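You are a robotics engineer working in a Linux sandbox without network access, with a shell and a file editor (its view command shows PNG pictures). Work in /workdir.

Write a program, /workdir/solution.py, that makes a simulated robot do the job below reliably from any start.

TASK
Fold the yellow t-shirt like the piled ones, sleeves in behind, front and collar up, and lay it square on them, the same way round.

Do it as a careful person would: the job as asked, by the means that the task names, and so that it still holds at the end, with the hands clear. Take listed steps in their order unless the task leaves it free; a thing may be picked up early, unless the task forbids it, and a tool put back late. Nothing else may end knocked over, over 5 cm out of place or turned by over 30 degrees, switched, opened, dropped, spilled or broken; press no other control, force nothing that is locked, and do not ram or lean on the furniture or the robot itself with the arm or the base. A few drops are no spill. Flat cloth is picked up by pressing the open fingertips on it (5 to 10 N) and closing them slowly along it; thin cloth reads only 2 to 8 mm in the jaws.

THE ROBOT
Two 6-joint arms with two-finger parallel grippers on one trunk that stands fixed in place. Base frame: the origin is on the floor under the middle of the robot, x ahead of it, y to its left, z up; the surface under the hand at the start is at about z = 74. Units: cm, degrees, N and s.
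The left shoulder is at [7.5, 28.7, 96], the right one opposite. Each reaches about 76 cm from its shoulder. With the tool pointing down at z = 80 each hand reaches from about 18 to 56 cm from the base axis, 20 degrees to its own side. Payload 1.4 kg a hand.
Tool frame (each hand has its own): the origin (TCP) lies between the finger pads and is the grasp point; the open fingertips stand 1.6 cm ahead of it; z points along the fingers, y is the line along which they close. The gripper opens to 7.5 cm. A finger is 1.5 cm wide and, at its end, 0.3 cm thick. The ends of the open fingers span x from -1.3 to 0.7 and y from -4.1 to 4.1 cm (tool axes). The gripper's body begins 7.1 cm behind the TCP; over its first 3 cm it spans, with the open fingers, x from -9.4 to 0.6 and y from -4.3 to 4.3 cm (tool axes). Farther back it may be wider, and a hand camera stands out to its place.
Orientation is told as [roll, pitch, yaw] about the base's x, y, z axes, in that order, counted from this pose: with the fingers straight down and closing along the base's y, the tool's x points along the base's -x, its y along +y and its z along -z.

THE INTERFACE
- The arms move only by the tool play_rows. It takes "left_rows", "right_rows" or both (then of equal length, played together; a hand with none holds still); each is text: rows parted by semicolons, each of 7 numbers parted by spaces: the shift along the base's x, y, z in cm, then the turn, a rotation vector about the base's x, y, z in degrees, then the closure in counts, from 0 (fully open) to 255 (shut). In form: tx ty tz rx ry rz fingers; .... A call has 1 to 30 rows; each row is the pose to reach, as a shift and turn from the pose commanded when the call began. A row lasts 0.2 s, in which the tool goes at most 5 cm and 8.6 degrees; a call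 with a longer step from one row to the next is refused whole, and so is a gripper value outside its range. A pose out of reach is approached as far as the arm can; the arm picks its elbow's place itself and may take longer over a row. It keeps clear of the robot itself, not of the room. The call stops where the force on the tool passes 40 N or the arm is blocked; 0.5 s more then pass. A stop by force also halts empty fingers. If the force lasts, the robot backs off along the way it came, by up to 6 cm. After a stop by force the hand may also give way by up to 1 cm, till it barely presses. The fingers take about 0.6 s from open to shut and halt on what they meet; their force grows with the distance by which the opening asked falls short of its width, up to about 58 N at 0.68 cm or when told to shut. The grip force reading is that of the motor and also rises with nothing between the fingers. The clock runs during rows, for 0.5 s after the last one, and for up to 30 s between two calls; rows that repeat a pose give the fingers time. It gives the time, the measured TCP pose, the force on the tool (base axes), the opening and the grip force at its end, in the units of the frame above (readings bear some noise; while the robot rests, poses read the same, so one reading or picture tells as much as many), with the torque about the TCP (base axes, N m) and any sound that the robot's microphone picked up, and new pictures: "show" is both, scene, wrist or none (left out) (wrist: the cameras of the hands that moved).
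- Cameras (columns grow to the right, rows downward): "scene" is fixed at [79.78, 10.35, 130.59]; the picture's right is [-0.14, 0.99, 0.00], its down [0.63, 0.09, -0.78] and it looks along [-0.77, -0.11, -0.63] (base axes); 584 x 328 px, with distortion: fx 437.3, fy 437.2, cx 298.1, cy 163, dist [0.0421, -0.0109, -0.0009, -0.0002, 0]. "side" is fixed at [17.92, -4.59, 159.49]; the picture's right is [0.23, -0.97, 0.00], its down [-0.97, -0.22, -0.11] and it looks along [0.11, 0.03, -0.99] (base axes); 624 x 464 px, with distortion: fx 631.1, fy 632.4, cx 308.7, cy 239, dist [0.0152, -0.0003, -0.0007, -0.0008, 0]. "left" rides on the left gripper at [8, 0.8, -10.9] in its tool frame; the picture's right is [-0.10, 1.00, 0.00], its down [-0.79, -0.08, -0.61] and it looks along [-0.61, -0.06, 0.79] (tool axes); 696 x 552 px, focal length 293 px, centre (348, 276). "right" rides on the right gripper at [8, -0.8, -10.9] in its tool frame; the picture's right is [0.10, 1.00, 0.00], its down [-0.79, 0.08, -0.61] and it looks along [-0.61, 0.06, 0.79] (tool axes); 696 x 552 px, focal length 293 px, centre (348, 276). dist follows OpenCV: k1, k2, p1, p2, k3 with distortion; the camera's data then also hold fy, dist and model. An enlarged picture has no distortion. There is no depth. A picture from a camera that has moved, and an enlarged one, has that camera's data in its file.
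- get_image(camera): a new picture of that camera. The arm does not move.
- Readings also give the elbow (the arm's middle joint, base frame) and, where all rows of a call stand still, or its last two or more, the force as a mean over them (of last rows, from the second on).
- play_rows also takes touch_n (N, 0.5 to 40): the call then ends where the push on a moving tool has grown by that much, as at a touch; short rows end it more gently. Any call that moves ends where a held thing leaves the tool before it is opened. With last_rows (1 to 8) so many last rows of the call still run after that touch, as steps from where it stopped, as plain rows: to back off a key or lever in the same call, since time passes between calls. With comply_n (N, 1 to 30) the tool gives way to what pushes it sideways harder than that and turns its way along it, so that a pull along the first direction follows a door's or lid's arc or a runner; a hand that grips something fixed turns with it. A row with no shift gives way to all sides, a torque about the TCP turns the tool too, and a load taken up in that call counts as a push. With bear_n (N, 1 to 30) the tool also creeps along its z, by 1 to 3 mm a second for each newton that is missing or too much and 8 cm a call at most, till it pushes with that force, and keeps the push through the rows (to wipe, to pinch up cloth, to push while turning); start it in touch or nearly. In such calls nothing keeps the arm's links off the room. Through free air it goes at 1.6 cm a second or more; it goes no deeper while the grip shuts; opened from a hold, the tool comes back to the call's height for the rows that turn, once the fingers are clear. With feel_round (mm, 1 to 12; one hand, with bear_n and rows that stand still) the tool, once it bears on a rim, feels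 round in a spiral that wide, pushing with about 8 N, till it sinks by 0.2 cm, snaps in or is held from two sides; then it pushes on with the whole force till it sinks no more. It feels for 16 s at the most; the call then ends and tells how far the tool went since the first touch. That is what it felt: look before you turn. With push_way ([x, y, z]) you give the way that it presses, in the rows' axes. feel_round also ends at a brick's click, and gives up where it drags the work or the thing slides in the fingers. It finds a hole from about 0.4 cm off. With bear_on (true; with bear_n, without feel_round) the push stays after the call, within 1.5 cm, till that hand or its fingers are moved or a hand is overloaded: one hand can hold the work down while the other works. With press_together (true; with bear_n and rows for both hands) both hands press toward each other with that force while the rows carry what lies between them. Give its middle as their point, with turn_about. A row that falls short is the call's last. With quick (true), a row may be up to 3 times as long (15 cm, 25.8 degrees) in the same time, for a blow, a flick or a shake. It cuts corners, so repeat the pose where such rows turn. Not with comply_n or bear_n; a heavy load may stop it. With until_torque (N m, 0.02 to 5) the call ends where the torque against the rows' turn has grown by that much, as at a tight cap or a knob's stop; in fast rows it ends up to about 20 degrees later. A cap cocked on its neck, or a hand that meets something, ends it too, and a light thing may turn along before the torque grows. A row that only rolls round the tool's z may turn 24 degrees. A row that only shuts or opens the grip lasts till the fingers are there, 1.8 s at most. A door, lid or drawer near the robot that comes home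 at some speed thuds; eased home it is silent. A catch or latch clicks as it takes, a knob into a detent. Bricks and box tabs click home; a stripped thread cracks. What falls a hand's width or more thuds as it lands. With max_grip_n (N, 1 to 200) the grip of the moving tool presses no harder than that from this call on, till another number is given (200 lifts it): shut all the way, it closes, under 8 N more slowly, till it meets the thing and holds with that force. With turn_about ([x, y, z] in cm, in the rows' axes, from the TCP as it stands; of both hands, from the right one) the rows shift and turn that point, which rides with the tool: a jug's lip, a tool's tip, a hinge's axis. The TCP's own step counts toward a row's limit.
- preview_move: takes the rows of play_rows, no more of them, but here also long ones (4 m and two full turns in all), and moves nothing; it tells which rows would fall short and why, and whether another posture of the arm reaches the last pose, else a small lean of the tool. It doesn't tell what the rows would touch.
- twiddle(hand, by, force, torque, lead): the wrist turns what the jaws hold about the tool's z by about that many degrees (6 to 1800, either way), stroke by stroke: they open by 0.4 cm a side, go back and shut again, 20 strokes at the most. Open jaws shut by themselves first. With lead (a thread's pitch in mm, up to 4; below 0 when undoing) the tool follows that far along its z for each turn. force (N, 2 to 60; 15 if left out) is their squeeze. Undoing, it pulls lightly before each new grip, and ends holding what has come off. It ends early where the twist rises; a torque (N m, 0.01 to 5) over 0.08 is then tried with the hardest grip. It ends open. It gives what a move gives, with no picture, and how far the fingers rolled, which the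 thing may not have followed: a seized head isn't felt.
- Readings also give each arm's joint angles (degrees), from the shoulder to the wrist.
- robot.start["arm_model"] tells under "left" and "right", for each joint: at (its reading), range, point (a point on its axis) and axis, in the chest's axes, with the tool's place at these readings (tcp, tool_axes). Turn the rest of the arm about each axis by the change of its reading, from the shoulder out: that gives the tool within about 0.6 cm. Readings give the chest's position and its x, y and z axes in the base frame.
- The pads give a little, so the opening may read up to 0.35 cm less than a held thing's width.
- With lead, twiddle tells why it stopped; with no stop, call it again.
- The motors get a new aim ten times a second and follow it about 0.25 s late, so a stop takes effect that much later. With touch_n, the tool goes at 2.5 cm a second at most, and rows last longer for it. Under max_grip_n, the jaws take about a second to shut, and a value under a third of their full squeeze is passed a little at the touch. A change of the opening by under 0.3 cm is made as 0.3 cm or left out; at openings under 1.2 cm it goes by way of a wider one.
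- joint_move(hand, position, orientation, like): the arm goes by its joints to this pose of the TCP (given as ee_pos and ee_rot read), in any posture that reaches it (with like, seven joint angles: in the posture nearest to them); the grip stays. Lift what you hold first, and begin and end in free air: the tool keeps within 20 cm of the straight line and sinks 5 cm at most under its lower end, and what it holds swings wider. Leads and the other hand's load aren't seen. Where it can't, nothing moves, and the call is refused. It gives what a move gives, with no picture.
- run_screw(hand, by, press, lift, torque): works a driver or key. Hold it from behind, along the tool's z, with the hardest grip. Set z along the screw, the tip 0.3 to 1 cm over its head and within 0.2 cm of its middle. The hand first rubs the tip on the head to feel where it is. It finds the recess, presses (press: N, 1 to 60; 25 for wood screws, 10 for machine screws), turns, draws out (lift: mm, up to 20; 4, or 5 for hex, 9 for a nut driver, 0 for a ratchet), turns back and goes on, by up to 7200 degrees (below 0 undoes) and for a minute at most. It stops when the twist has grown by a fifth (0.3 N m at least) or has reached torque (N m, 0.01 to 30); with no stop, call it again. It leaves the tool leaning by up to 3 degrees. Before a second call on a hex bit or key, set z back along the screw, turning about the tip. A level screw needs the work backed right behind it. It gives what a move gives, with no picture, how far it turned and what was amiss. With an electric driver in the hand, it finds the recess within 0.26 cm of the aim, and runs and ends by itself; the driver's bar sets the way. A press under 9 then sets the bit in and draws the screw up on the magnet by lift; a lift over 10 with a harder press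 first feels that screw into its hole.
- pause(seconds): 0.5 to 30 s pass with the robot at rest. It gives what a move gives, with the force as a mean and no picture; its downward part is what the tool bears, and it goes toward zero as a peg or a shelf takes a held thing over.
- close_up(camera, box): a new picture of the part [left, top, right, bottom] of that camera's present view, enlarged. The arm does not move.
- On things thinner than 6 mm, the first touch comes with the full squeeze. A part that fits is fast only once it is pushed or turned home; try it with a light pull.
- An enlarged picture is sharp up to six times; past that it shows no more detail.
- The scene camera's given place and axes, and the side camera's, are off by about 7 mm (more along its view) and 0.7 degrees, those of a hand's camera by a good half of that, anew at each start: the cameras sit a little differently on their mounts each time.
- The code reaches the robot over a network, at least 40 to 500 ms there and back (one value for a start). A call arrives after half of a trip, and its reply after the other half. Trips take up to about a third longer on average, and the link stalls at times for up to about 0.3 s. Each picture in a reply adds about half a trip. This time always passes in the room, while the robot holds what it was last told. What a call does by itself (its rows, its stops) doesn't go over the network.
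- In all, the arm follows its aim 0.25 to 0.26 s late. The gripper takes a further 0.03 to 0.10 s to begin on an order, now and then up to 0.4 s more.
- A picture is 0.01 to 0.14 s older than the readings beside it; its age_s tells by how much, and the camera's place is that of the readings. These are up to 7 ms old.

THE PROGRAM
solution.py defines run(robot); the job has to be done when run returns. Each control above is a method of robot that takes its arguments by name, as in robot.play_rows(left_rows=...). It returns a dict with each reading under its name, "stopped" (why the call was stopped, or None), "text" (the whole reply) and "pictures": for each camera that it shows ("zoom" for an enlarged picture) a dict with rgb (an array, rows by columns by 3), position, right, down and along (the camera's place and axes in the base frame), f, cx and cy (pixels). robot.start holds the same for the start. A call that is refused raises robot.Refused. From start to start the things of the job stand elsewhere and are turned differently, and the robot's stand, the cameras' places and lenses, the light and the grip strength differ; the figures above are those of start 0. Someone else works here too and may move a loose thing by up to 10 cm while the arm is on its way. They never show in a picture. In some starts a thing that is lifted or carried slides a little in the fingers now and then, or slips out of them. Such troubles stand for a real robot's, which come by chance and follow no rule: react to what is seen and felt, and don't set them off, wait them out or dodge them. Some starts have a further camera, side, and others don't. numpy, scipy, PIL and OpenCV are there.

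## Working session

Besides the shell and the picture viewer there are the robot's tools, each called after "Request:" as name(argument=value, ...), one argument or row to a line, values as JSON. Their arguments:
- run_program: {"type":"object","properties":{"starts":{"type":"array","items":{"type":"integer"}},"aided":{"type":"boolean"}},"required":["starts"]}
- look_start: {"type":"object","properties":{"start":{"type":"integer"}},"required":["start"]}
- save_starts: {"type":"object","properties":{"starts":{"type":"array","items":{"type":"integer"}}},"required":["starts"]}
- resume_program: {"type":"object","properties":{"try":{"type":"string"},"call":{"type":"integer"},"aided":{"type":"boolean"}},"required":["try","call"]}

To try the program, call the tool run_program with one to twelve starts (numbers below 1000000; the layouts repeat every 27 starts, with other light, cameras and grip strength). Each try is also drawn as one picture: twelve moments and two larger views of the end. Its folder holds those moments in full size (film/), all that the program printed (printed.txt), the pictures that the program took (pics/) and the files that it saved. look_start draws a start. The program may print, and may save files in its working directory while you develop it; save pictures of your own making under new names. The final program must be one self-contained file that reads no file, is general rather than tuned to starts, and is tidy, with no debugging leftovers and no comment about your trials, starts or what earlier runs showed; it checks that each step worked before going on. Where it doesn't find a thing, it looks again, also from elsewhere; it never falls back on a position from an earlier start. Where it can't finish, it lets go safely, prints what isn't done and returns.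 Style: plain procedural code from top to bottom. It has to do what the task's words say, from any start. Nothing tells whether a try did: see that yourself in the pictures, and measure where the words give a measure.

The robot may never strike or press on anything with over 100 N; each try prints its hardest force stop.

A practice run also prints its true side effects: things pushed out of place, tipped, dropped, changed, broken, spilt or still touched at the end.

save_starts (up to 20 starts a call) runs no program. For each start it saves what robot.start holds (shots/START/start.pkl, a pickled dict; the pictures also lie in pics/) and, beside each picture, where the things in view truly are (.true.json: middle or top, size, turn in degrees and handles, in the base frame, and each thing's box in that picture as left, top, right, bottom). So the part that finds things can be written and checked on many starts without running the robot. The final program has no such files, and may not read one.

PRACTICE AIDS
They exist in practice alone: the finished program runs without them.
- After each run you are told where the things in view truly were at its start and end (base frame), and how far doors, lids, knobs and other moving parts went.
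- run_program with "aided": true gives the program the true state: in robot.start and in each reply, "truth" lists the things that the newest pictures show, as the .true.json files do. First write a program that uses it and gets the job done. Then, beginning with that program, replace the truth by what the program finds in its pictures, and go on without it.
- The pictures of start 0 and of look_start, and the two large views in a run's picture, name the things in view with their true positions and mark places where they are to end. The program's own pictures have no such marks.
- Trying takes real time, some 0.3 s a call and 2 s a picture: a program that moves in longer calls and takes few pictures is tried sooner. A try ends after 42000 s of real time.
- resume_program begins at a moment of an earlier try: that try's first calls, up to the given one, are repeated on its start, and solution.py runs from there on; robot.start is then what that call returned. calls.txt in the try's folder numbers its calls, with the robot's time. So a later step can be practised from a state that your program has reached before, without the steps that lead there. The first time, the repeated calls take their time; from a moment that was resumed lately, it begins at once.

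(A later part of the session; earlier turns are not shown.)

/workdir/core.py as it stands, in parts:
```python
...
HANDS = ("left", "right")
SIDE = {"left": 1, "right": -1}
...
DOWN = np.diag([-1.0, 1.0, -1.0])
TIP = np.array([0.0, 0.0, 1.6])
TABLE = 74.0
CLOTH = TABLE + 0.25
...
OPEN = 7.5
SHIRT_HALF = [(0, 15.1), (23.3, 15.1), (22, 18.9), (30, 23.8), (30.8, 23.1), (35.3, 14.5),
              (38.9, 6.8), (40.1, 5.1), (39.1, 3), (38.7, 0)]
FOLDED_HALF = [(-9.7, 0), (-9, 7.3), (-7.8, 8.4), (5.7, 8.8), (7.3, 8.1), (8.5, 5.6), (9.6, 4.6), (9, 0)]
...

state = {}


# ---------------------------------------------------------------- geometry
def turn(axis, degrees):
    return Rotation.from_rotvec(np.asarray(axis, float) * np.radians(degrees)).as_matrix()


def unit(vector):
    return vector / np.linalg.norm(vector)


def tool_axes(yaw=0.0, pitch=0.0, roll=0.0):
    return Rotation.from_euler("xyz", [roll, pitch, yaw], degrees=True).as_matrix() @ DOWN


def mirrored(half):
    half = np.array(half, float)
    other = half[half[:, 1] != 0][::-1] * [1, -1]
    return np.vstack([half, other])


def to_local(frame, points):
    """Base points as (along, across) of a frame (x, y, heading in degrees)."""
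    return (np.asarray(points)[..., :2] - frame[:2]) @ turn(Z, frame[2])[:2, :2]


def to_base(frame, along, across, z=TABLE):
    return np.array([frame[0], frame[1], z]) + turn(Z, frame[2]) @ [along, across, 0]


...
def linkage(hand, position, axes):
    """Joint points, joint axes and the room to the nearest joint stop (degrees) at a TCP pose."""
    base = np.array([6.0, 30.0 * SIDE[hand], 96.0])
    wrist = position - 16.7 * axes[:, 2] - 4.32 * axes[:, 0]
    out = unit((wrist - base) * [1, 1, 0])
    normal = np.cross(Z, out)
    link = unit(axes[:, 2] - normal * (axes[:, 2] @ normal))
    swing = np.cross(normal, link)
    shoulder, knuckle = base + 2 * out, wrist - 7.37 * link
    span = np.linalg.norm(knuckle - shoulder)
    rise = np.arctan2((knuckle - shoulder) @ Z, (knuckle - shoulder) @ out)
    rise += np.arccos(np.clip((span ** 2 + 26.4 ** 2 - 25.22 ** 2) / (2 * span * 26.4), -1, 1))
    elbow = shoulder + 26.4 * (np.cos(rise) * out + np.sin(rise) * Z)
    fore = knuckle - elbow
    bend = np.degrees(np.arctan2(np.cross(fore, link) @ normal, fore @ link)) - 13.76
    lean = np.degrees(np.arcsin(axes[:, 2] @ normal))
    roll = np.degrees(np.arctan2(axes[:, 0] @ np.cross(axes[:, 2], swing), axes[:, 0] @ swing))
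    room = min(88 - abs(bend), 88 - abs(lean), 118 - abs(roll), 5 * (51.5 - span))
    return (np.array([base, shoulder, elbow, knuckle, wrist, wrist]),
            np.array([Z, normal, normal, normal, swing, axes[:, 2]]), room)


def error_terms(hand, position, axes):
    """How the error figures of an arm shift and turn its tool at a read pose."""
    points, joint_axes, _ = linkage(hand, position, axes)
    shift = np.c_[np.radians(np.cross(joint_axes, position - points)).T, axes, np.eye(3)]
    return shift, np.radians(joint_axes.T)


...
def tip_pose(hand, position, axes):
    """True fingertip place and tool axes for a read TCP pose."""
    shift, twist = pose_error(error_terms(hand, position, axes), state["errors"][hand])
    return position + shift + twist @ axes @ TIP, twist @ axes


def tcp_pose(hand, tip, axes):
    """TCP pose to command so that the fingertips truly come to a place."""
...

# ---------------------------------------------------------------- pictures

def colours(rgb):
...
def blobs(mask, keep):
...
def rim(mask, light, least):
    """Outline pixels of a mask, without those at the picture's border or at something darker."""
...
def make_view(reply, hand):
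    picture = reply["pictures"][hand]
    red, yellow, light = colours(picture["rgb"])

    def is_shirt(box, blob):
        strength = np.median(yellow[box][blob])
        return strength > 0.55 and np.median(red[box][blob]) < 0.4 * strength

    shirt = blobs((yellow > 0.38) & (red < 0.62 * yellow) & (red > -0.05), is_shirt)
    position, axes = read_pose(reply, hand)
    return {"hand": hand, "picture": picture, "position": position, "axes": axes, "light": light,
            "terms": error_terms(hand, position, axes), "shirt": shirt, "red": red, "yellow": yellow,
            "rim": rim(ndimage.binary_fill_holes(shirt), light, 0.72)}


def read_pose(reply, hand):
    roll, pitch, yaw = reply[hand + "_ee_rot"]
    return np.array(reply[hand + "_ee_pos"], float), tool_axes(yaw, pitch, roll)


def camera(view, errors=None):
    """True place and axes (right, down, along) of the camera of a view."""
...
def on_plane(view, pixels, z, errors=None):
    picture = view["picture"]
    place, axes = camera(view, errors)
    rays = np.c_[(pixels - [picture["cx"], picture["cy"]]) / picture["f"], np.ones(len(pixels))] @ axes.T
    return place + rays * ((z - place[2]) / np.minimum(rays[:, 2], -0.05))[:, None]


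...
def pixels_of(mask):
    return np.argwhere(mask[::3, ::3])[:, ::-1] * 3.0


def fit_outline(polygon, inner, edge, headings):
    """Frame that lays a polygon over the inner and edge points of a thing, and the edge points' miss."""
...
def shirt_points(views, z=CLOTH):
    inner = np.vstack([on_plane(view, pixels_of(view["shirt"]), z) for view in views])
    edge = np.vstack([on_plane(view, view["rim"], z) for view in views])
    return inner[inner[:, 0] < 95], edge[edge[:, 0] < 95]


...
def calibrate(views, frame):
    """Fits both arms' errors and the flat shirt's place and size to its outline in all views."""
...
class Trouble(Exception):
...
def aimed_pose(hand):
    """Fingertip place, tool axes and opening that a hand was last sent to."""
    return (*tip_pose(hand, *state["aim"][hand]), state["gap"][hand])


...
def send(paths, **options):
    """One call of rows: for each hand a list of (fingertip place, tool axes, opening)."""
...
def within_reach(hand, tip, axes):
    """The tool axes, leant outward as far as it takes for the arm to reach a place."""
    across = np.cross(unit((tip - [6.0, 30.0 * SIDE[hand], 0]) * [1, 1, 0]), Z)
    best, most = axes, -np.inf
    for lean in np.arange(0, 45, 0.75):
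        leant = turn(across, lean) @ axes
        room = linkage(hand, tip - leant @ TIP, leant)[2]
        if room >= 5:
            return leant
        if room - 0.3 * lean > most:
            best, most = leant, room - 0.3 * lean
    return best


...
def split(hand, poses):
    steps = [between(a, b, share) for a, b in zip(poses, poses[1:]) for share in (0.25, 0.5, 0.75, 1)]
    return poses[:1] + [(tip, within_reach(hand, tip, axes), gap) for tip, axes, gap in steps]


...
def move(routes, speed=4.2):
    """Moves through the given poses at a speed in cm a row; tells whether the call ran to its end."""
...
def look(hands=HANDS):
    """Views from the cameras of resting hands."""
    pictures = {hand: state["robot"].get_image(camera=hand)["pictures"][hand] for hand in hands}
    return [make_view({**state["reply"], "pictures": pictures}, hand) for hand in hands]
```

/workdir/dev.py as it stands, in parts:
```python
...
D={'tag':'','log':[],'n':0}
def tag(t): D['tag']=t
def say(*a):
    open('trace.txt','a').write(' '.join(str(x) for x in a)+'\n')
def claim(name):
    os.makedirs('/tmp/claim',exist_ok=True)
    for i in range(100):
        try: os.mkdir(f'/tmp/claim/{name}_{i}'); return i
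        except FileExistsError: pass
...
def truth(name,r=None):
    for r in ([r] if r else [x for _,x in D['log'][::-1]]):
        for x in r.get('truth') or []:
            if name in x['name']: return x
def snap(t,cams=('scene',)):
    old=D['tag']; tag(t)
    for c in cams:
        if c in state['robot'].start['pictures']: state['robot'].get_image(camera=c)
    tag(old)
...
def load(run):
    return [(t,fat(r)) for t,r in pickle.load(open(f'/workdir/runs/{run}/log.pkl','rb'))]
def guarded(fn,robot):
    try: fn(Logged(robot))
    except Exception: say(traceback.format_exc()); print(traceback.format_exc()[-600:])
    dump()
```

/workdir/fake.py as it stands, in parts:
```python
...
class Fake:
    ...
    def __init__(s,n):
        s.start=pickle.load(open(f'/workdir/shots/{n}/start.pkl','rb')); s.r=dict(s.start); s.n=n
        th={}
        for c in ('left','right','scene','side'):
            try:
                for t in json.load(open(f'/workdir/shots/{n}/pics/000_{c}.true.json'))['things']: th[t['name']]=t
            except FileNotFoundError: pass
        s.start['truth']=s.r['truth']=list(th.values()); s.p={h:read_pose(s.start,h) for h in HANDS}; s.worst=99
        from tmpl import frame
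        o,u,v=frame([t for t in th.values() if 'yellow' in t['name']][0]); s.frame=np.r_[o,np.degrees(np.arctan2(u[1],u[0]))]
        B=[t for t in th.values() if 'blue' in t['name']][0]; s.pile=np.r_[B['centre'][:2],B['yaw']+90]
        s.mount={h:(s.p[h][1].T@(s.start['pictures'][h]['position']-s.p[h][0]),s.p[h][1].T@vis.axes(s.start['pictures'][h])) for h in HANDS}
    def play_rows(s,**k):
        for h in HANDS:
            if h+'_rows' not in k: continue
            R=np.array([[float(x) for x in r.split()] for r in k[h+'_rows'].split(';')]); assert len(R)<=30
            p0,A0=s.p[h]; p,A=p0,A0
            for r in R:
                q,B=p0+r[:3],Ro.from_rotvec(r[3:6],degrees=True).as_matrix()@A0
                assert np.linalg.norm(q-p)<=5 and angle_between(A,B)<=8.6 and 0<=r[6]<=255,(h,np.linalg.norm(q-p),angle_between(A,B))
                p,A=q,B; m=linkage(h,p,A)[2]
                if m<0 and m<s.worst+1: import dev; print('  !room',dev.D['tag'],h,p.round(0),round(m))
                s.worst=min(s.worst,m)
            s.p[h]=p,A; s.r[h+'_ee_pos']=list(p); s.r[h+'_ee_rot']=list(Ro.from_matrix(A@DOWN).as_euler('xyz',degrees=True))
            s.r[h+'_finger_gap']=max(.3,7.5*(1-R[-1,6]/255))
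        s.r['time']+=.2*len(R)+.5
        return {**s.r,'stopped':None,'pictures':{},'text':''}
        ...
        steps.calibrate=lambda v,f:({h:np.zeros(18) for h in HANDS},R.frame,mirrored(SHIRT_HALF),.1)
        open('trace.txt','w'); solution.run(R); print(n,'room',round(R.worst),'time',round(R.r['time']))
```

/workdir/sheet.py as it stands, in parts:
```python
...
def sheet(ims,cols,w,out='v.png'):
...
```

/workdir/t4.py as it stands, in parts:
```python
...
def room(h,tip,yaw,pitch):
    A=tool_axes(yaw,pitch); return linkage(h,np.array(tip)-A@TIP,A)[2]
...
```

```bash
cd /workdir; cat pile.py | head -40; cat > ev.py <<'E'
import glob,pickle,re
from core import *
np.set_printoptions(precision=1,suppress=True,linewidth=170)
NAMES=['up1','up2','el','f1','f2','f3','kn','wr','b1','b2','b3','b4','stick','cam','fing']
RAD=np.array([4,4,5,4.5,4.5,4.5,5.5,4.5,3.5,3.5,3.5,3.5,1.5,2.7,2.5])
def balls(h,tip,A):
    p=tip-A@TIP; J=linkage(h,p,A)[0]
    loc=np.array([[-6.5,2.5,-10],[-6.5,-2.5,-10],[-2,2.5,-10],[-2,-2.5,-10],[4,0,-11],[8.3,0,-11.5],[0,0,-4]])
    return np.vstack([np.linspace(J[1],J[2],4)[1:],np.linspace(J[2],J[3],5)[1:],J[4],p+loc@A.T])
for d in sorted(glob.glob('runs/00[67]_*')):
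    try: L=pickle.load(open(d+'/log.pkl','rb')); S=pickle.load(open(d+'/state.pkl','rb'))
    except Exception: continue
    state['errors']=S['errors']; prev=False; n=0
    for t,r in L:
        if 'left_ee_pos' not in r or r.get('pictures') and t!='start': continue
        s=r.get('stopped') or ''
        B=[balls(h,*tip_pose(h,*read_pose(r,h))) for h in HANDS]
        C=np.linalg.norm(B[0][:,None]-B[1],axis=2)-RAD[:,None]-RAD
        i,j=np.unravel_index(C.argmin(),C.shape)
        if 'blocked' in s and n<3:
            n+=1; print(d[5:],t,re.findall(r'blocked \((.*?)\)',s),NAMES[i],NAMES[j],'%.1f'%C.min())
        elif 'would meet' in r.get('text','') and n<2:
            n+=1; print(d[5:],t,'meet',NAMES[i],NAMES[j],'%.1f'%C.min())
E
python3 ev.py
```

```text
from vis import *; import pickle,sheet
from cal1 import *
ims=[]
for s in (4,6,7,14,15,20,21,22,23,25,26,0):
    r=pickle.load(open(f'shots/{s}/start.pkl','rb')); th=json.load(open(f'shots/{s}/pics/000_right.true.json'))['things']
    T=[x for x in th if 'yellow' in x['name']][0]; B=[x for x in th if 'blue' in x['name']][0]
    c=dict(r['pictures']['right']); tcp=np.array(r['right_ee_pos']); x,e,n=fit(c,T,tcp)
    dR=Ro.from_rotvec(np.radians(x[3:])).as_matrix(); c['position']=tcp+x[:3]+dR@(c['position']-tcp)
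    for k in ('right','down','along'): c[k]=dR@c[k]
    a=np.radians(B['yaw']+90); u=np.array([np.cos(a),np.sin(a),0]); v=np.array([-u[1],u[0],0])
    U,V=np.meshgrid(np.arange(14,-14,-1/12),np.arange(14,-14,-1/12),indexing='ij')
    P=np.r_[B['centre'][:2],77.3]+U[...,None]*u+V[...,None]*v
    uv=proj(c,P.reshape(-1,3))[0].reshape(U.shape+(2,)).astype(np.float32)
    im=cv2.remap(c['rgb'][:,:,::-1].copy(),uv[...,0],uv[...,1],1)
    cv2.rectangle(im,(168-108,168-119),(168+108,168+119),(0,255,0),1); ims.append((im,str(s)))
sheet.sheet(ims,4,336)
007_start0 hover1 meet cam b3 1.6
007_start0 pinch1 meet cam b1 1.4
007_start0 hover2 ['arm near the other arm'] kn kn -0.4
007_start126 hover1 meet kn kn 1.9
007_start126 pinch1 meet kn kn 1.5
007_start126 after1 [] kn kn 0.4
007_start14 hover1 meet cam b1 -0.1
007_start14 pinch1 meet cam b1 -1.0
007_start14 after1 ['forearm on the other arm'] kn kn -0.8
007_start153 hover1 meet kn kn 1.6
007_start153 pinch1 meet cam b1 0.4
007_start153 after1 [] kn kn -0.7
007_start18 hover1 meet cam b1 -0.4
007_start18 apex1 meet f3 kn -1.9
007_start18 after1 ['forearm on the other arm'] kn kn -0.6
007_start27 hover1 meet kn kn 2.1
007_start27 pinch1 ['arm near the other arm'] kn kn 1.9
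007_start27 laid1 ['arm near the other arm'] kn kn 1.6
007_start3 hover1 ['forearm on the other arm'] kn kn 1.5
007_start3 pinch1 meet kn kn 1.2
007_start3 apex1 ['hand on the other arm'] kn kn 0.9
007_start30 hover1 meet b4 b1 1.5
007_start30 pinch1 meet kn kn 1.2
007_start41 hover1 meet cam b1 -0.9
007_start41 pinch1 meet cam b1 -1.4
007_start54 hover1 meet cam b1 1.7
007_start54 pinch1 meet cam b1 1.0
007_start54 laid1 ['arm near the other arm'] cam b1 -0.7
007_start57 hover1 meet b4 b1 1.7
007_start57 pinch1 meet kn kn 1.5
007_start57 pinch2 ['hand on the other arm'] kn kn 0.6
007_start81 hover1 meet cam b1 0.4
007_start81 pinch1 meet cam b1 0.1
007_start81 hover2 ['arm near the other arm'] kn kn 1.1
```

```bash
cd /workdir; python3 - <<'E'
import json
for n in (0,5,16,20):
    for c in ('left','scene'):
        for t in json.load(open(f'shots/{n}/pics/000_{c}.true.json'))['things']:
            if 'basket' in t['name']: print(n,t)
s=open('core.py').read()
s=s.replace('''def unit(vector):
    return vector / np.linalg.norm(vector)


def tool_axes(yaw=0.0, pitch=0.0, roll=0.0):
    return Rotation.from_euler("xyz", [roll, pitch, yaw], degrees=True).as_matrix() @ DOWN
''','''def unit(vector):
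    return vector / np.sqrt(vector @ vector)


def cross(a, b):
    return np.array([a[1] * b[2] - a[2] * b[1], a[2] * b[0] - a[0] * b[2], a[0] * b[1] - a[1] * b[0]])


def tool_axes(yaw=0.0, roll=0.0, pitch=0.0):
    """Axes of a tool whose pinched ridge heads along yaw, rolled about the ridge and pitched along it."""
    return Rotation.from_euler("ZXY", [yaw, roll, pitch], degrees=True).as_matrix() @ DOWN
''')
s=s.replace('''    roll, pitch, yaw = reply[hand + "_ee_rot"]
    return np.array(reply[hand + "_ee_pos"], float), tool_axes(yaw, pitch, roll)''','''    rotation = Rotation.from_euler("xyz", reply[hand + "_ee_rot"], degrees=True)
    return np.array(reply[hand + "_ee_pos"], float), rotation.as_matrix() @ DOWN''')
s=s.replace("np.cross(joint_axes, position - points)).T","cross(joint_axes.T, (position - points).T))").replace("np.cross","cross")
s=s.replace("room = min(88 - abs(bend), 88 - abs(lean), 118 - abs(roll), 5 * (51.5 - span))","room = np.array([88 - abs(bend), 88 - abs(lean), 118 - abs(roll), 6 * (51.6 - span)])")
s=s.replace("the room to the nearest joint stop (degrees)","the room to the joints' stops (about degrees)")
s=s.replace('''        room = linkage(hand, tip - leant @ TIP, leant)[2]
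        if room >= 5:''','''        room = linkage(hand, *tcp_pose(hand, tip, leant))[2][[0, 3]].min()
        if room >= 2.5:''').replace("np.arange(0, 45, 0.75)","np.arange(0, 45, 1.5)")
s=s.replace('''# ---------------------------------------------------------------- pictures
''','''def balls(hand, tip, axes):
    """Centres of the balls that enclose an arm with its hand and camera."""
    position = tip - axes @ TIP
    _, shoulder, elbow, knuckle, wrist, _ = linkage(hand, position, axes)[0]
    return np.vstack([shoulder + np.outer([1 / 3, 2 / 3, 1], elbow - shoulder),
                      elbow + np.outer([0.25, 0.5, 0.75, 1], knuckle - elbow), wrist, position + HAND_BALLS @ axes.T])


def arm_clearance(left, right):
    return (np.linalg.norm(left[:, None] - right, axis=2) - BALL_RADII[:, None] - BALL_RADII).min(1)


def room_clearance(centres):
    """Clearance of an arm's outer balls from the table and from the robot's own platform."""
    beside = np.maximum(np.maximum(PLATFORM[0] - centres, centres - PLATFORM[1]), 0)
    inside = np.maximum(np.minimum(centres - PLATFORM[0], PLATFORM[1] - centres).min(1), 0)
    return (np.minimum(np.linalg.norm(beside, axis=1) - inside, centres[:, 2] - TABLE) - BALL_RADII)[3:]


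# ---------------------------------------------------------------- pictures
''')
s=s.replace('''
state = {}
''','''HAND_BALLS = np.array([[-6.5, 2.5, -10], [-6.5, -2.5, -10], [-2, 2.5, -10], [-2, -2.5, -10], [4, 0, -11],
                       [8.3, 0, -11.5], [0, 0, -4]])
BALL_RADII = np.array([4, 4, 5, 4.5, 4.5, 4.5, 5.5, 4.5, 3.5, 3.5, 3.5, 3.5, 1.5, 2.7, 2.5])
PLATFORM = np.array([[-20, -42, 60], [16.3, 42, 85]])
PILE_RIM = TABLE + 3.3
PILE_TOP = TABLE + 4.0

state = {}
''')
s=s.replace('''    position, axes = read_pose(reply, hand)
    return {"hand": hand, "picture": picture, "position": position, "axes": axes, "light": light,
            "terms": error_terms(hand, position, axes), "shirt": shirt, "red": red, "yellow": yellow,
            "rim": rim(ndimage.binary_fill_holes(shirt), light, 0.72)}''','''    pile = blobs((red < -0.22) & (yellow < 0.0) & (light > 40), lambda box, blob: blob.sum() > 400)
    position, axes = read_pose(reply, hand)
    return {"hand": hand, "picture": picture, "position": position, "axes": axes, "light": light,
            "terms": error_terms(hand, position, axes), "shirt": shirt, "pile": pile, "red": red, "yellow": yellow,
            "rim": rim(ndimage.binary_fill_holes(shirt), light, 0.72),
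            "pile_rim": rim(ndimage.binary_fill_holes(pile), light, 0.45)}''')
open('core.py','w').write(s)
E
sed -i 's/m=linkage(h,p,A)\[2\]/m=linkage(h,p,A)[2].min()/' fake.py
cat > tp.py <<'E'
import pickle,sheet,glob
from core import *
from dev import load
ims=[]
for n in range(27):
    r=pickle.load(open(f'shots/{n}/start.pkl','rb')); v=make_view(r,'right'); im=v['picture']['rgb'][:,:,::-1].copy()
    m=v['pile']; print(n,m.sum(),np.percentile(v['red'][m],[5,50,95]).round(2),np.percentile(v['yellow'][m],[5,50,95]).round(2)) if m.any() and n%3==0 else None
    for p in v['pile_rim'].astype(int): cv2.circle(im,tuple(map(int,p)),1,(255,0,255),-1)
    ims.append((im,str(n)))
sheet.sheet(ims,7,270)
E
python3 tp.py
```

```text
16 {'name': 'washing basket', 'centre': [46.8, 49.8, 77.5], 'size': [22.0, 30.0, 7.0], 'yaw': -90.0, 'tilt': 0, 'foot_top_z': [74.0, 81.0], 'box': [504, 123, 696, 357]}
16 {'name': 'washing basket', 'centre': [46.8, 49.8, 77.5], 'size': [22.0, 30.0, 7.0], 'yaw': -90.0, 'tilt': 0, 'foot_top_z': [74.0, 81.0], 'box': [500, 322, 543, 331]}
20 {'name': 'washing basket', 'centre': [51.8, 54.8, 77.5], 'size': [22.0, 30.0, 7.0], 'yaw': -90.0, 'tilt': 0, 'foot_top_z': [74.0, 81.0], 'box': [484, 149, 696, 374]}
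20 {'name': 'washing basket', 'centre': [51.8, 54.8, 77.5], 'size': [22.0, 30.0, 7.0], 'yaw': -90.0, 'tilt': 0, 'foot_top_z': [74.0, 81.0], 'box': [515, 265, 599, 332]}
0 23318 [-0.37 -0.33 -0.27] [-0.23 -0.22 -0.19]
3 33950 [-0.37 -0.34 -0.28] [-0.24 -0.22 -0.2 ]
6 19145 [-0.37 -0.34 -0.28] [-0.24 -0.22 -0.19]
9 24501 [-0.37 -0.33 -0.26] [-0.22 -0.2  -0.18]
12 27537 [-0.37 -0.33 -0.27] [-0.23 -0.21 -0.19]
15 15994 [-0.37 -0.33 -0.27] [-0.23 -0.2  -0.18]
18 24404 [-0.37 -0.34 -0.27] [-0.24 -0.22 -0.19]
21 19984 [-0.36 -0.33 -0.26] [-0.22 -0.21 -0.17]
24 24890 [-0.36 -0.32 -0.26] [-0.22 -0.2  -0.18]
```

View /workdir/v.png

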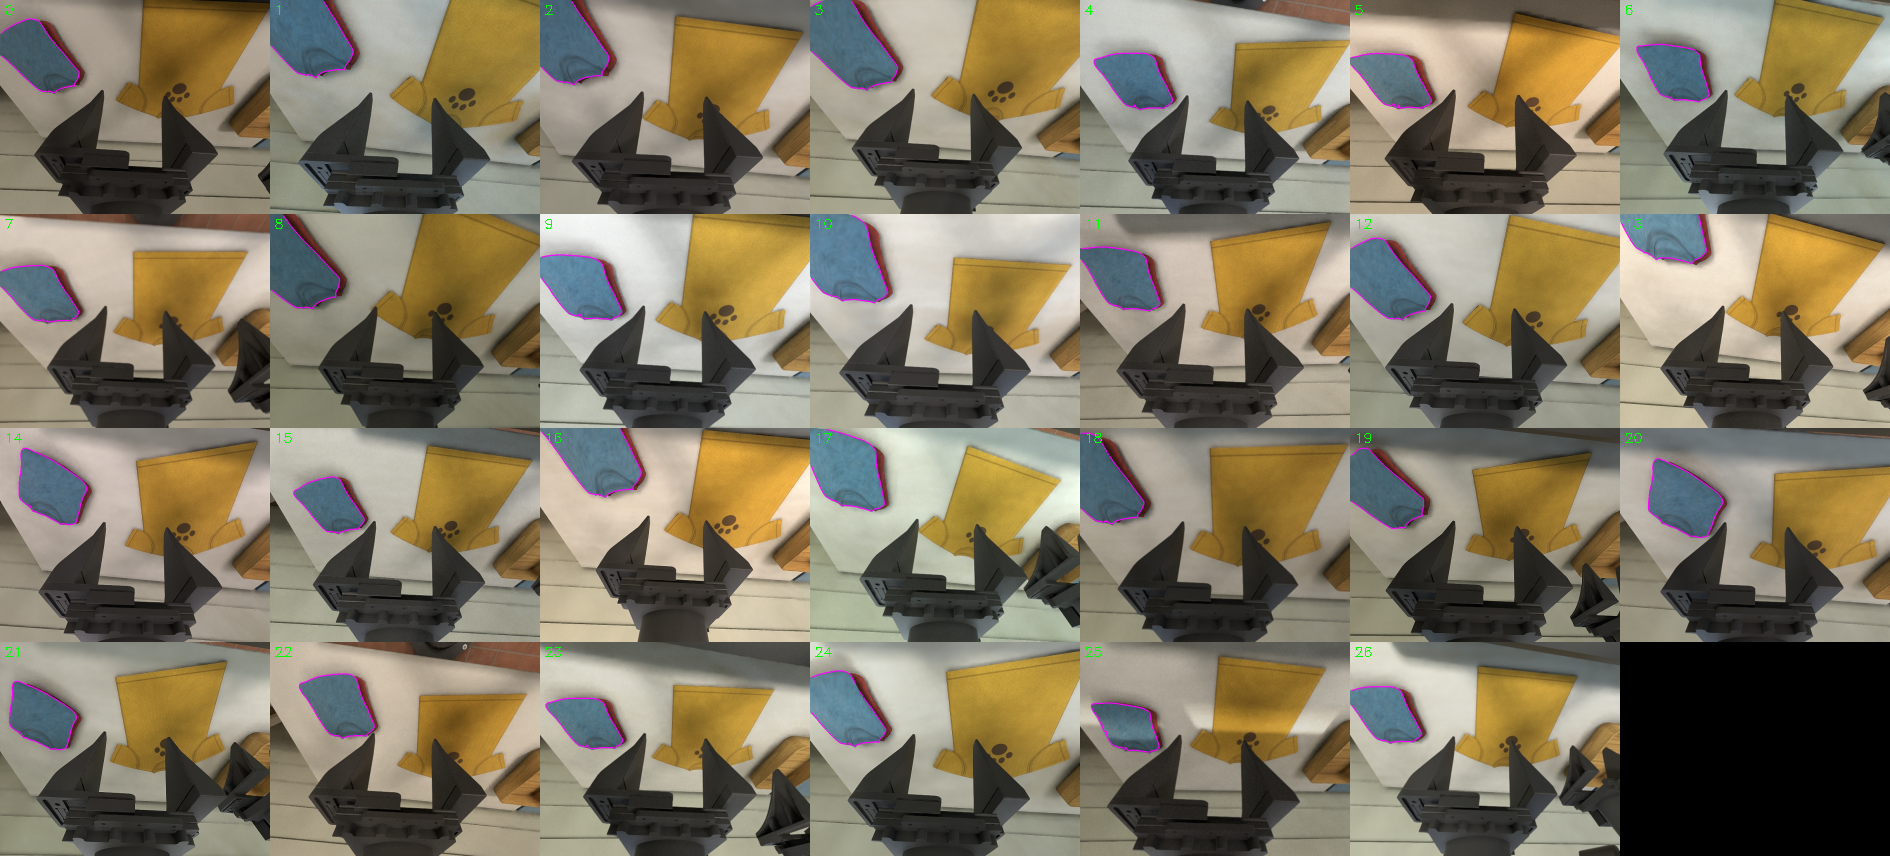

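```bash
cd /workdir; cat > steps.py <<'E'
from core import *


# ---------------------------------------------------------------- postures

def postures(wishes, firmness, slack=0.0, beside=None):
    """Tip places and tool angles near the wished ones that the arms reach, clear of each other and the room.

    wishes: hand -> (tip, [yaw, roll, pitch]); firmness: hand -> cost of a degree off each angle;
    slack: how far (cm) all tips may readily shift together. Also gives the remaining strain.
    """
    hands = list(wishes)

    def unpack(guess):
        shift = np.r_[slack * guess[:2], 0]
        return {hand: (wishes[hand][0] + shift, wishes[hand][1] + offsets / np.array(firmness[hand]))
                for hand, offsets in zip(hands, guess[2:].reshape(-1, 3))}

    def strains(guess):
        parts, centres = [], dict(beside or {})
        for hand, (tip, angles) in unpack(guess).items():
            axes = tool_axes(*angles)
            centres[hand] = balls(hand, tip, axes)
            parts += [6 - linkage(hand, *tcp_pose(hand, tip, axes))[2], 4 * (1.2 - room_clearance(centres[hand]))]
        if len(centres) == 2:
            parts.append(1.5 * (5.5 - arm_clearance(centres["left"], centres["right"])))
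        return np.maximum(np.concatenate(parts), 0)

    fit = least_squares(lambda guess: np.r_[guess, strains(guess)], np.zeros(2 + 3 * len(hands)),
                        max_nfev=25, ftol=1e-3, diff_step=None)
    return unpack(fit.x), np.sqrt(2 * fit.cost)


def posed(plan, gap):
    return {hand: (tip, tool_axes(*angles), gap) for hand, (tip, angles) in plan.items()}


def shifted(pose, shift, gap=None):
    return pose[0] + shift, pose[1], pose[2] if gap is None else gap


def least_clearance(routes):
    routes = {hand: split(hand, [aimed_pose(hand)] + poses) for hand, poses in routes.items()}
    count = max(map(len, routes.values()))
    left, right = ([balls(hand, *pose[:2]) for pose in routes.get(hand, [aimed_pose(hand)] * count)] for hand in HANDS)
    return min(arm_clearance(*pair).min() for pair in zip(left, right))


def travel(goals):
    """Takes empty hands to their poses, by way of their own sides where they would come close."""
    options = []
    for outward in (0, 10, 20):
        routes = {hand: [shifted(pose, outward * SIDE[hand] * Y * np.clip((22 - SIDE[hand] * pose[0][1]) / 20, 0, 1))
                         for pose in (aimed_pose(hand), goal)] + [goal] for hand, goal in goals.items()}
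        options.append((min(least_clearance(routes), 5) - 0.03 * outward, routes))
    return move(max(options, key=lambda option: option[0])[1])


def must(done, what):
    if not done:
        raise Trouble(what)


# ---------------------------------------------------------------- finding things

def begin(robot):
    state.update(robot=robot, reply=robot.start, errors={hand: np.zeros(18) for hand in HANDS},
                 aim={hand: read_pose(robot.start, hand) for hand in HANDS}, gap={hand: OPEN for hand in HANDS})


def both(x, y, spread, z, yaw=0.0):
    """Mirrored poses of the two open hands beside a line along x."""
    return {hand: (np.array([x, y + SIDE[hand] * spread, z]), tool_axes(SIDE[hand] * yaw), OPEN) for hand in HANDS}


def survey():
    views = [make_view(state["reply"], hand) for hand in HANDS]
    inner, edge = shirt_points(views)
    frame, _ = fit_outline(mirrored(SHIRT_HALF), inner, edge, range(-40, 41, 40))
    x, y, _ = to_base(frame, 20, 0)
    for poses in (both(28, y, 12, 99.5), both(x - 4, y, 14, 88.5, -40), both(min(x, 44), y, 16, 94, -76)):
        travel(poses)
        views += look()
    frame, _ = fit_outline(mirrored(SHIRT_HALF), *shirt_points(views), range(0, 360, 45))
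    state["errors"], frame, state["outline"], worst = calibrate(views, frame)
    return frame, worst, views


def fit_pile(views):
    inner, edge = (np.vstack([on_plane(view, pixels(view), PILE_RIM) for view in views])
                   for pixels in (lambda view: pixels_of(view["pile"]), lambda view: view["pile_rim"]))
    return fit_outline(mirrored(FOLDED_HALF), inner, edge, range(0, 360, 45))


def pile_views(pile):
    views = []
    for yaw in (-65, 15):
        wish = {"right": (to_base(pile, 0, 0, 98), np.array([yaw, 0, 0]))}
        travel(posed(postures(wish, {"right": [0.05, 0.2, 0.2]}, slack=2)[0], OPEN))
        views += look(["right"])
    return views


def folded_outline(right, left):
    """The shirt's outline with what lies beyond two lines along it folded under."""
    outline = state["outline"]
    points = np.vstack([np.linspace(a, b, 20, endpoint=False) for a, b in zip(outline, np.roll(outline, -1, 0))])
    points = points[(points[:, 1] <= left) & (points[:, 1] >= right)]
    return cv2.approxPolyDP(points.astype(np.float32), 0.15, True)[:, 0].astype(float)


def locate(frame, edges):
    """Looks at the shirt from both sides; gives its frame and the places of its two long edges."""
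    x, y, _ = to_base(frame, 20, 0)
    travel(both(min(x, 44), y, 16, 94, -76))
    inner, edge = shirt_points(look(), CLOTH + 0.3)
    for _ in range(2):
        frame, miss = fit_outline(folded_outline(*edges), inner, edge, [frame[2]])
        along, across = to_local(frame, edge).T
        edges = [np.median(across[(along > 4) & (along < 33) & (across * line > 0)]) if abs(line) < 15 else line
                 for line in edges]
    return frame, edges, np.percentile(abs(miss), 90)


# ---------------------------------------------------------------- handling cloth

def pinch(hand, tip, axes, gap, press=7, rows=5):
    """Presses the open fingertips on the cloth and shuts them along it; gives the thickness held."""
    must(move({hand: [(tip + 0.3 * Z, axes, gap)]}, 2.5), "a hand didn't get down to the cloth")
    bear = dict(bear_n=press, push_way=[0, 0, -1])
    send({hand: [aimed_pose(hand)] * 3}, **bear)
    place = aimed_pose(hand)[0]
    send({hand: [(place - 0.03 * (row + 1) * Z, axes, gap * max(1 - (row + 1) / rows, 0)) for row in range(rows + 2)]},
         **bear)
    position, read = state["aim"][hand]
    state["aim"][hand] = np.r_[position[:2], read_pose(state["reply"], hand)[0][2] - 0.8], read
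    return state["reply"][hand + "_finger_gap"]
E
cat > solution.py <<'E'
import sys; sys.path.insert(0,'/workdir')
from steps import *
from dev import *
# side roll, drag2, half gap, half v, half drag, half roll
V=[(30,3,4,7,2,0),(30,3,5.5,7,2,25),(15,3,4,6,2,25),(30,2,5.5,6,0,0),
   (30,4,4,7,4,25),(15,3,5.5,7,4,0),(30,3,4,7.8,0,25),(30,2,5.5,7.8,2,0),
   (40,3,4,6,2,0),(40,3,5.5,7,2,35),(15,4,4,7,0,0),(30,3,6.5,7,2,25)]
LEVEL=1e3
def report(t):
    T=truth('yellow'); say(t,{k:T[k] for k in T if k not in('name','box')})
def show(t,plan,cost):
    say(t,'cost %.1f'%cost,*[f'{h[0]} {p[0]} {p[1]}' for h,p in plan.items()])
def take(grips,first,angles,gap,lean):
    """Pinches with one hand, leans it aside, then pinches with the other."""
    second='left' if first=='right' else 'right'
    firm={first:[.15,.03,.04],second:[.15,LEVEL,.04]}
    wish={h:(grips[h],angles[h]+[0,lean*(h==first),0]) for h in HANDS}
    plan,cost=postures(wish,firm)
    solo,cost1=postures({first:(grips[first],plan[first][1]*[1,0,1])},{first:[.15,LEVEL,.1]})
    return plan,solo,np.hypot(cost,cost1),second
def grab(plan,solo,first,second,gap,n):
    P,A,_=posed(solo,gap)[first]; Q,B,_=posed(plan,gap)[second]
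    tag(f'hover{n}'); must(travel({first:(P+7*Z,A,gap),second:(Q+np.array([2,SIDE[second]*20,13]),B,gap)}),'hover')
    look([first])
    tag(f'pinch{n}'); a=pinch(first,P,A,gap)
    must(move({first:[(P+.8*Z,posed(plan,0)[first][1],0)],second:[(Q+np.array([1,SIDE[second]*10,8]),B,gap)]}),'lean')
    must(move({second:[(Q+np.array([0,SIDE[second]*1,4]),B,gap)]}),'come')
    b=pinch(second,Q,B,gap); print(a,b,end='; ')
def release(n):
    tag(f'open{n}'); P={h:aimed_pose(h) for h in HANDS}
    must(move({h:[shifted(p,.3*Z,2.5),shifted(p,1.5*Z-1.5*p[1][:,2],3.5)] for h,p in P.items()},.8),'open')
    must(move({h:[shifted(p,np.array([1,SIDE[h]*3,11]),4)] for h,p in P.items()}),'up')
def fold(frame,s,line,drag,roll,n,spin=0,gap=4,H=14.5):
    out=s*(turn(Z,frame[2])@Y); own='left' if s>0 else 'right'; other='right' if s>0 else 'left'
    c=[]
    for near,far in ((own,other),(other,own)):
        grips={near:to_base(frame,2.8,line,CLOTH),far:to_base(frame,34,line,CLOTH)}
        c.append((*take(grips,own,{h:np.array([frame[2],0,0]) for h in HANDS},gap,-s*15),grips))
        show(f'near={near}',c[-1][0],c[-1][2])
    plan,solo,cost,second,grips=min(c,key=lambda x:x[2]); show('solo',solo,cost)
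    held={**plan,**solo}; we=-gap/2+drag; route=[]; mid=(grips['left']+grips['right'])/2
    inward=min(.9*H,max(.9*H-(drag-3),2))
    for w,z,k,sp in [(-1.5*inward/13,4,.5,0),(-inward,H,.3,0),((we-5-inward)/2,H/2+2.1,.6,.3),(we-5,4.2,1,.7),(we,.7,1,1)]:
        wish={h:(mid+turn(Z,spin*sp)@(grips[h]-mid)+w*out+z*Z,held[h][1]+[spin*sp,-s*roll*k,0]) for h in HANDS}
        p,cost=postures(wish,{h:[.15,.04,.1] for h in HANDS}); show('way',p,cost); route.append(posed(p,0))
    grab(plan,solo,own,second,gap,n)
    tag(f'apex{n}'); must(move({h:[r[h] for r in route[:2]] for h in HANDS},3),'apex'); snap(f'apex{n}')
    tag(f'laid{n}'); must(move({h:[r[h] for r in route[2:]] for h in HANDS},2),'lay'); look()
    release(n)
    o=mid+turn(Z,spin)@(to_base(frame,0,0)-mid)+out*drag
    return np.r_[o[:2],frame[2]+spin]
def carry(frame,edges,pile,gap,v,drag,roll):
    mid=sum(edges)/2; uf=18.9
    grips={h:to_base(frame,uf,mid+SIDE[h]*v,CLOTH+.3) for h in HANDS}
    plan,solo,cost,second=take(grips,'left',{'left':np.array([frame[2]-90,0,-35]),'right':np.array([frame[2]-90,0,20])},gap,0)
    show('half',plan,cost); held={**plan,**solo}; hang=40.1-uf-gap/2; end=-10+gap/2; route=[]
    here=np.r_[to_base(frame,uf,mid)[:2],frame[2]]
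    start=np.r_[to_base(pile,end+hang+drag,0)[:2],pile[2]]
    way=[(here,0,CLOTH+5,0),(here,0,PILE_TOP+hang+2,0),((here+start)/2,0,PILE_TOP+hang+2,0),(start,0,PILE_TOP+hang+1.5,0)]
    way+=[(pile,end+(hang+drag)*a,PILE_TOP+z,k) for a,z,k in ((.65,.8*hang,.2),(.35,.47*hang,.5),(.13,4,1),(0,1.6,1))]
    for f,u,z,k in way:
        wish={h:(to_base(f,u,SIDE[h]*v,z),held[h][1]+[f[2]-frame[2],roll*k,0]) for h in HANDS}
        p,cost=postures(wish,{h:[.08,.05,.05] for h in HANDS},slack=.5); show('way',p,cost); say('  off',p['left'][0]-wish['left'][0]); route.append(posed(p,0))
    grab(plan,solo,'left',second,gap,3)
    tag('apex3'); must(move({h:[r[h] for r in route[:2]] for h in HANDS},2.5),'apex'); look(); snap('apex3')
    tag('over3'); must(move({h:[r[h] for r in route[2:4]] for h in HANDS},2.5),'over'); look(); snap('over3')
    tag('laid3'); must(move({h:[r[h] for r in route[4:]] for h in HANDS},2),'lay'); look(); snap('laid3')
    release(3)
def main(robot):
    k=claim('d'); roll,drag2,hgap,hv,hdrag,hroll=V[k%12]; say('variant',k,V[k%12]); print(k,V[k%12],end=' ')
    begin(robot); tag('survey')
    frame,worst,views=survey(); say('frame',frame,'worst',worst)
    pile,_=fit_pile(views[1::2]); tag('pile'); pile,miss=fit_pile(pile_views(pile)); pile[2]=(pile[2]+180)%360-180
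    B=truth('blue'); say('pile',pile,np.percentile(abs(miss),[50,90]),B['centre'],B['yaw']+90)
    y=to_base(frame,20,0)[1]; s=-1 if y>-3 else 1; edges=[-30,30]
    drag=np.clip(y+4,3,12) if s<0 else 3
    frame=fold(frame,s,s*9.4,drag,roll,1); edges[s>0]=s*9.2
    tag('after1'); frame,edges,m=locate(frame,edges); snap('after1'); say('located',frame,edges,m); report('after1')
    s=-s; frame=fold(frame,s,s*9.4,drag2,roll,2); edges[s>0]=s*9.2
    tag('after2'); frame,edges,m=locate(frame,edges); snap('after2'); say('located',frame,edges,m); report('after2')
    carry(frame,edges,pile,hgap,hv,hdrag,hroll)
    tag('away'); must(move({'left':[(np.array([34,5,97.]),tool_axes(-60),OPEN)]}),'away')
    tag('after3'); pile_views(pile); snap('after3'); report('after3')
def run(robot): guarded(main,robot)
E
python3 - <<'E'
s=open('/workdir/fake.py').read()
s=s.replace("            s.r[h+'_finger_gap']","            s.r[h+'_finger_gap']")
s=s.replace("        s.r['time']+=.2*len(R)+.5","""        for i in range(len(R)):
            B=[balls(h,*tr[h][min(i,len(tr[h])-1)]) for h in HANDS]; c=arm_clearance(*B).min(); d=min(room_clearance(b).min() for b in B)
            import dev; t=dev.D['tag']
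            if c<3.5: s.bad[t+':arm']=round(min(s.bad.get(t+':arm',9),c),1)
            if d<.3: s.bad[t+':room']=round(min(s.bad.get(t+':room',9),d),1)
        s.r['time']+=.2*len(R)+.5""")
s=s.replace("    def play_rows(s,**k):\n","    def play_rows(s,**k):\n        tr={h:[(s.p[h][0]+s.p[h][1]@TIP,s.p[h][1])] for h in HANDS}\n")
s=s.replace("p,A=q,B; m=","p,A=q,B; tr[h].append((p+A@TIP,A)); m=")
s=s.replace("if m<0 and m<s.worst+1: import dev; print('  !room',dev.D['tag'],h,p.round(0),round(m))","if m<1: import dev; t=dev.D['tag']+':j'+h[0]+str(linkage(h,p,A)[2].argmin()); s.bad[t]=round(min(s.bad.get(t,9),m))")
s=s.replace("s.worst=99","s.worst=99; s.bad={}")
s=s.replace("'time',round(R.r['time']))","'time',round(R.r['time']),{k:float(v) for k,v in R.bad.items()}); os.rename('trace.txt',f'trace{n}.txt')")
s=s.replace("        open('trace.txt','w')","""        def loc(frame,edges):
            x,y,_=to_base(frame,20,0); steps.travel(steps.both(min(x,44),y,16,94,-76)); return frame,edges,0
        solution.locate=loc
        open('trace.txt','w')""")
open('/workdir/fake.py','w').write(s)
E
time python3 fake.py 0; grep -v '^#\|^    ' /tmp/fk/trace0.txt | cut -c1-200
```

```text
1 (30, 3, 5.5, 7, 2, 25) 0.3 0.3; 0.3 0.3; 0.3 0.3; 0 room 1 time 104 {'away:jl0': 1.0}
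variant 1 (30, 3, 5.5, 7, 2, 25)
frame [20.1   4.55  1.97] worst 0.1
pile [ 37.   -39.2   23.89] [0.05 0.1 ] [37.0, -39.2, 77.0] 24.0
near=right cost 2.8 l [54.4  -3.68 74.25] [-11.86  -0.   -25.24] r [23.22 -4.75 74.25] [-1.76 41.6  21.97]
near=left cost 1.3 l [23.22 -4.75 74.25] [ 2.3 -0.  10.9] r [54.4  -3.68 74.25] [ 1.75 27.32 -5.11]
solo cost 1.3 r [54.4  -3.68 74.25] [  2.03   0.   -16.1 ]
way cost 0.7 l [23.19 -3.96 78.25] [ 2.59 -0.29  9.05] r [54.38 -2.89 78.25] [  2.29  23.27 -15.29]
way cost 0.8 l [22.99  2.06 88.75] [1.94 5.15 7.1 ] r [54.17  3.13 88.75] [  2.11  25.8  -17.2 ]
way cost 0.8 l [23.14 -2.46 83.6 ] [2.7 0.9 9.3] r [54.32 -1.39 83.6 ] [  2.22  25.71 -15.12]
way cost 1.1 l [23.3  -6.98 78.45] [2.66 3.7  9.77] r [54.48 -5.91 78.45] [  1.92  39.37 -16.65]
way cost 1.2 l [ 23.47 -11.98  74.95] [ 3.06  0.55 10.15] r [ 54.65 -10.91  74.95] [  1.9   37.81 -16.67]
located [20.42 -4.68  1.97] [-9.2, 30] 0
after1 {'centre': [40.6, 5.2, 74.2], 'corners': [[19.6, 19.6, 74.2], [20.6, -10.5, 74.2], [51.5, -17.4, 74.3], [49.9, 28.6, 74.3]], 'top_z': 74.9, 'own_corners': [[19.6, 19.6, 74.2], [20.6, -10.5, 74.
near=left cost 3.4 l [22.89  4.81 74.25] [  8.57 -17.05  15.46] r [54.07  5.88 74.25] [ 18.66   0.   -27.15]
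near=right cost 1.1 l [54.07  5.88 74.25] [  2.09 -22.53  -2.84] r [22.89  4.81 74.25] [ 1.79  0.   11.49]
solo cost 1.1 l [54.07  5.88 74.25] [  1.95  -0.   -12.94]
way cost 0.6 l [54.13  4.38 78.25] [  1.93 -22.01 -12.82] r [22.94  3.31 78.25] [ 1.44 -1.5  10.48]
way cost 1.1 l [54.52 -7.16 88.75] [  2.28 -33.53 -15.68] r [23.34 -8.23 88.75] [ 2.   -6.21  9.16]
way cost 0.5 l [54.37 -2.64 83.6 ] [  1.87 -25.07 -12.54] r [23.19 -3.71 83.6 ] [ 1.58 -7.03 10.12]
way cost 0.9 l [54.21  1.88 78.45] [  1.68 -37.56 -11.86] r [23.03  0.81 78.45] [  1.49 -10.83   9.62]
way cost 0.9 l [54.04  6.88 74.95] [  1.88 -37.44 -12.68] r [22.86  5.81 74.95] [ 1.31 -8.19 10.2 ]
located [20.31 -1.68  1.97] [-9.2, 9.2] 0
after2 {'centre': [40.6, 5.2, 74.2], 'corners': [[19.6, 19.6, 74.2], [20.6, -10.5, 74.2], [51.5, -17.4, 74.3], [49.9, 28.6, 74.3]], 'top_z': 74.9, 'own_corners': [[19.6, 19.6, 74.2], [20.6, -10.5, 74.
half cost 0.0 l [38.96  5.96 74.55] [-88.03   0.   -35.  ] r [39.44 -8.03 74.55] [-88.03   0.    20.  ]
way cost 0.0 l [38.96  5.96 79.25] [-88.03   0.   -35.  ] r [39.44 -8.03 79.25] [-88.03   0.    20.  ]
  off [0. 0. 0.]
way cost 0.0 l [38.96  5.96 98.45] [-88.03   0.   -35.  ] r [39.44 -8.03 98.45] [-88.03   0.    20.  ]
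  off [0. 0. 0.]
way cost 0.4 l [ 42.57 -10.62  98.45] [-77.07   0.   -35.  ] r [ 45.7  -24.26  98.45] [-78.21   6.73  18.7 ]
  off [-0.  0.  0.]
way cost 2.2 l [ 46.48 -27.5   97.95] [-65.29   4.33 -63.05] r [ 52.15 -40.3   97.95] [-58.15  13.    -6.94]
  off [ 0.24 -0.04  0.  ]
way cost 1.1 l [ 39.67 -30.32  92.76] [-66.31   6.91 -55.11] r [ 45.34 -43.12  92.76] [-67.55  11.9   12.19]
  off [-0.02  0.03  0.  ]
way cost 0.8 l [ 34.08 -32.81  86.67] [-67.29  12.94 -50.69] r [ 39.75 -45.61  86.67] [-66.11  12.5   20.  ]
  off [-0.01  0.02  0.  ]
way cost 0.8 l [ 29.96 -34.63  82.  ] [-68.58  24.54 -50.05] r [ 35.63 -47.43  82.  ] [-66.11  25.    20.  ]
  off [-0.01  0.02  0.  ]
way cost 0.9 l [ 27.56 -35.7   79.6 ] [-69.89  16.58 -50.15] r [ 33.23 -48.5   79.6 ] [-66.11  25.    20.  ]
  off [0.02 0.03 0.  ]
after3 {'centre': [40.6, 5.2, 74.2], 'corners': [[19.6, 19.6, 74.2], [20.6, -10.5, 74.2], [51.5, -17.4, 74.3], [49.9, 28.6, 74.3]], 'top_z': 74.9, 'own_corners': [[19.6, 19.6, 74.2], [20.6, -10.5, 74.
real	0m8.152s
user	0m7.957s
sys	0m0.243s
```

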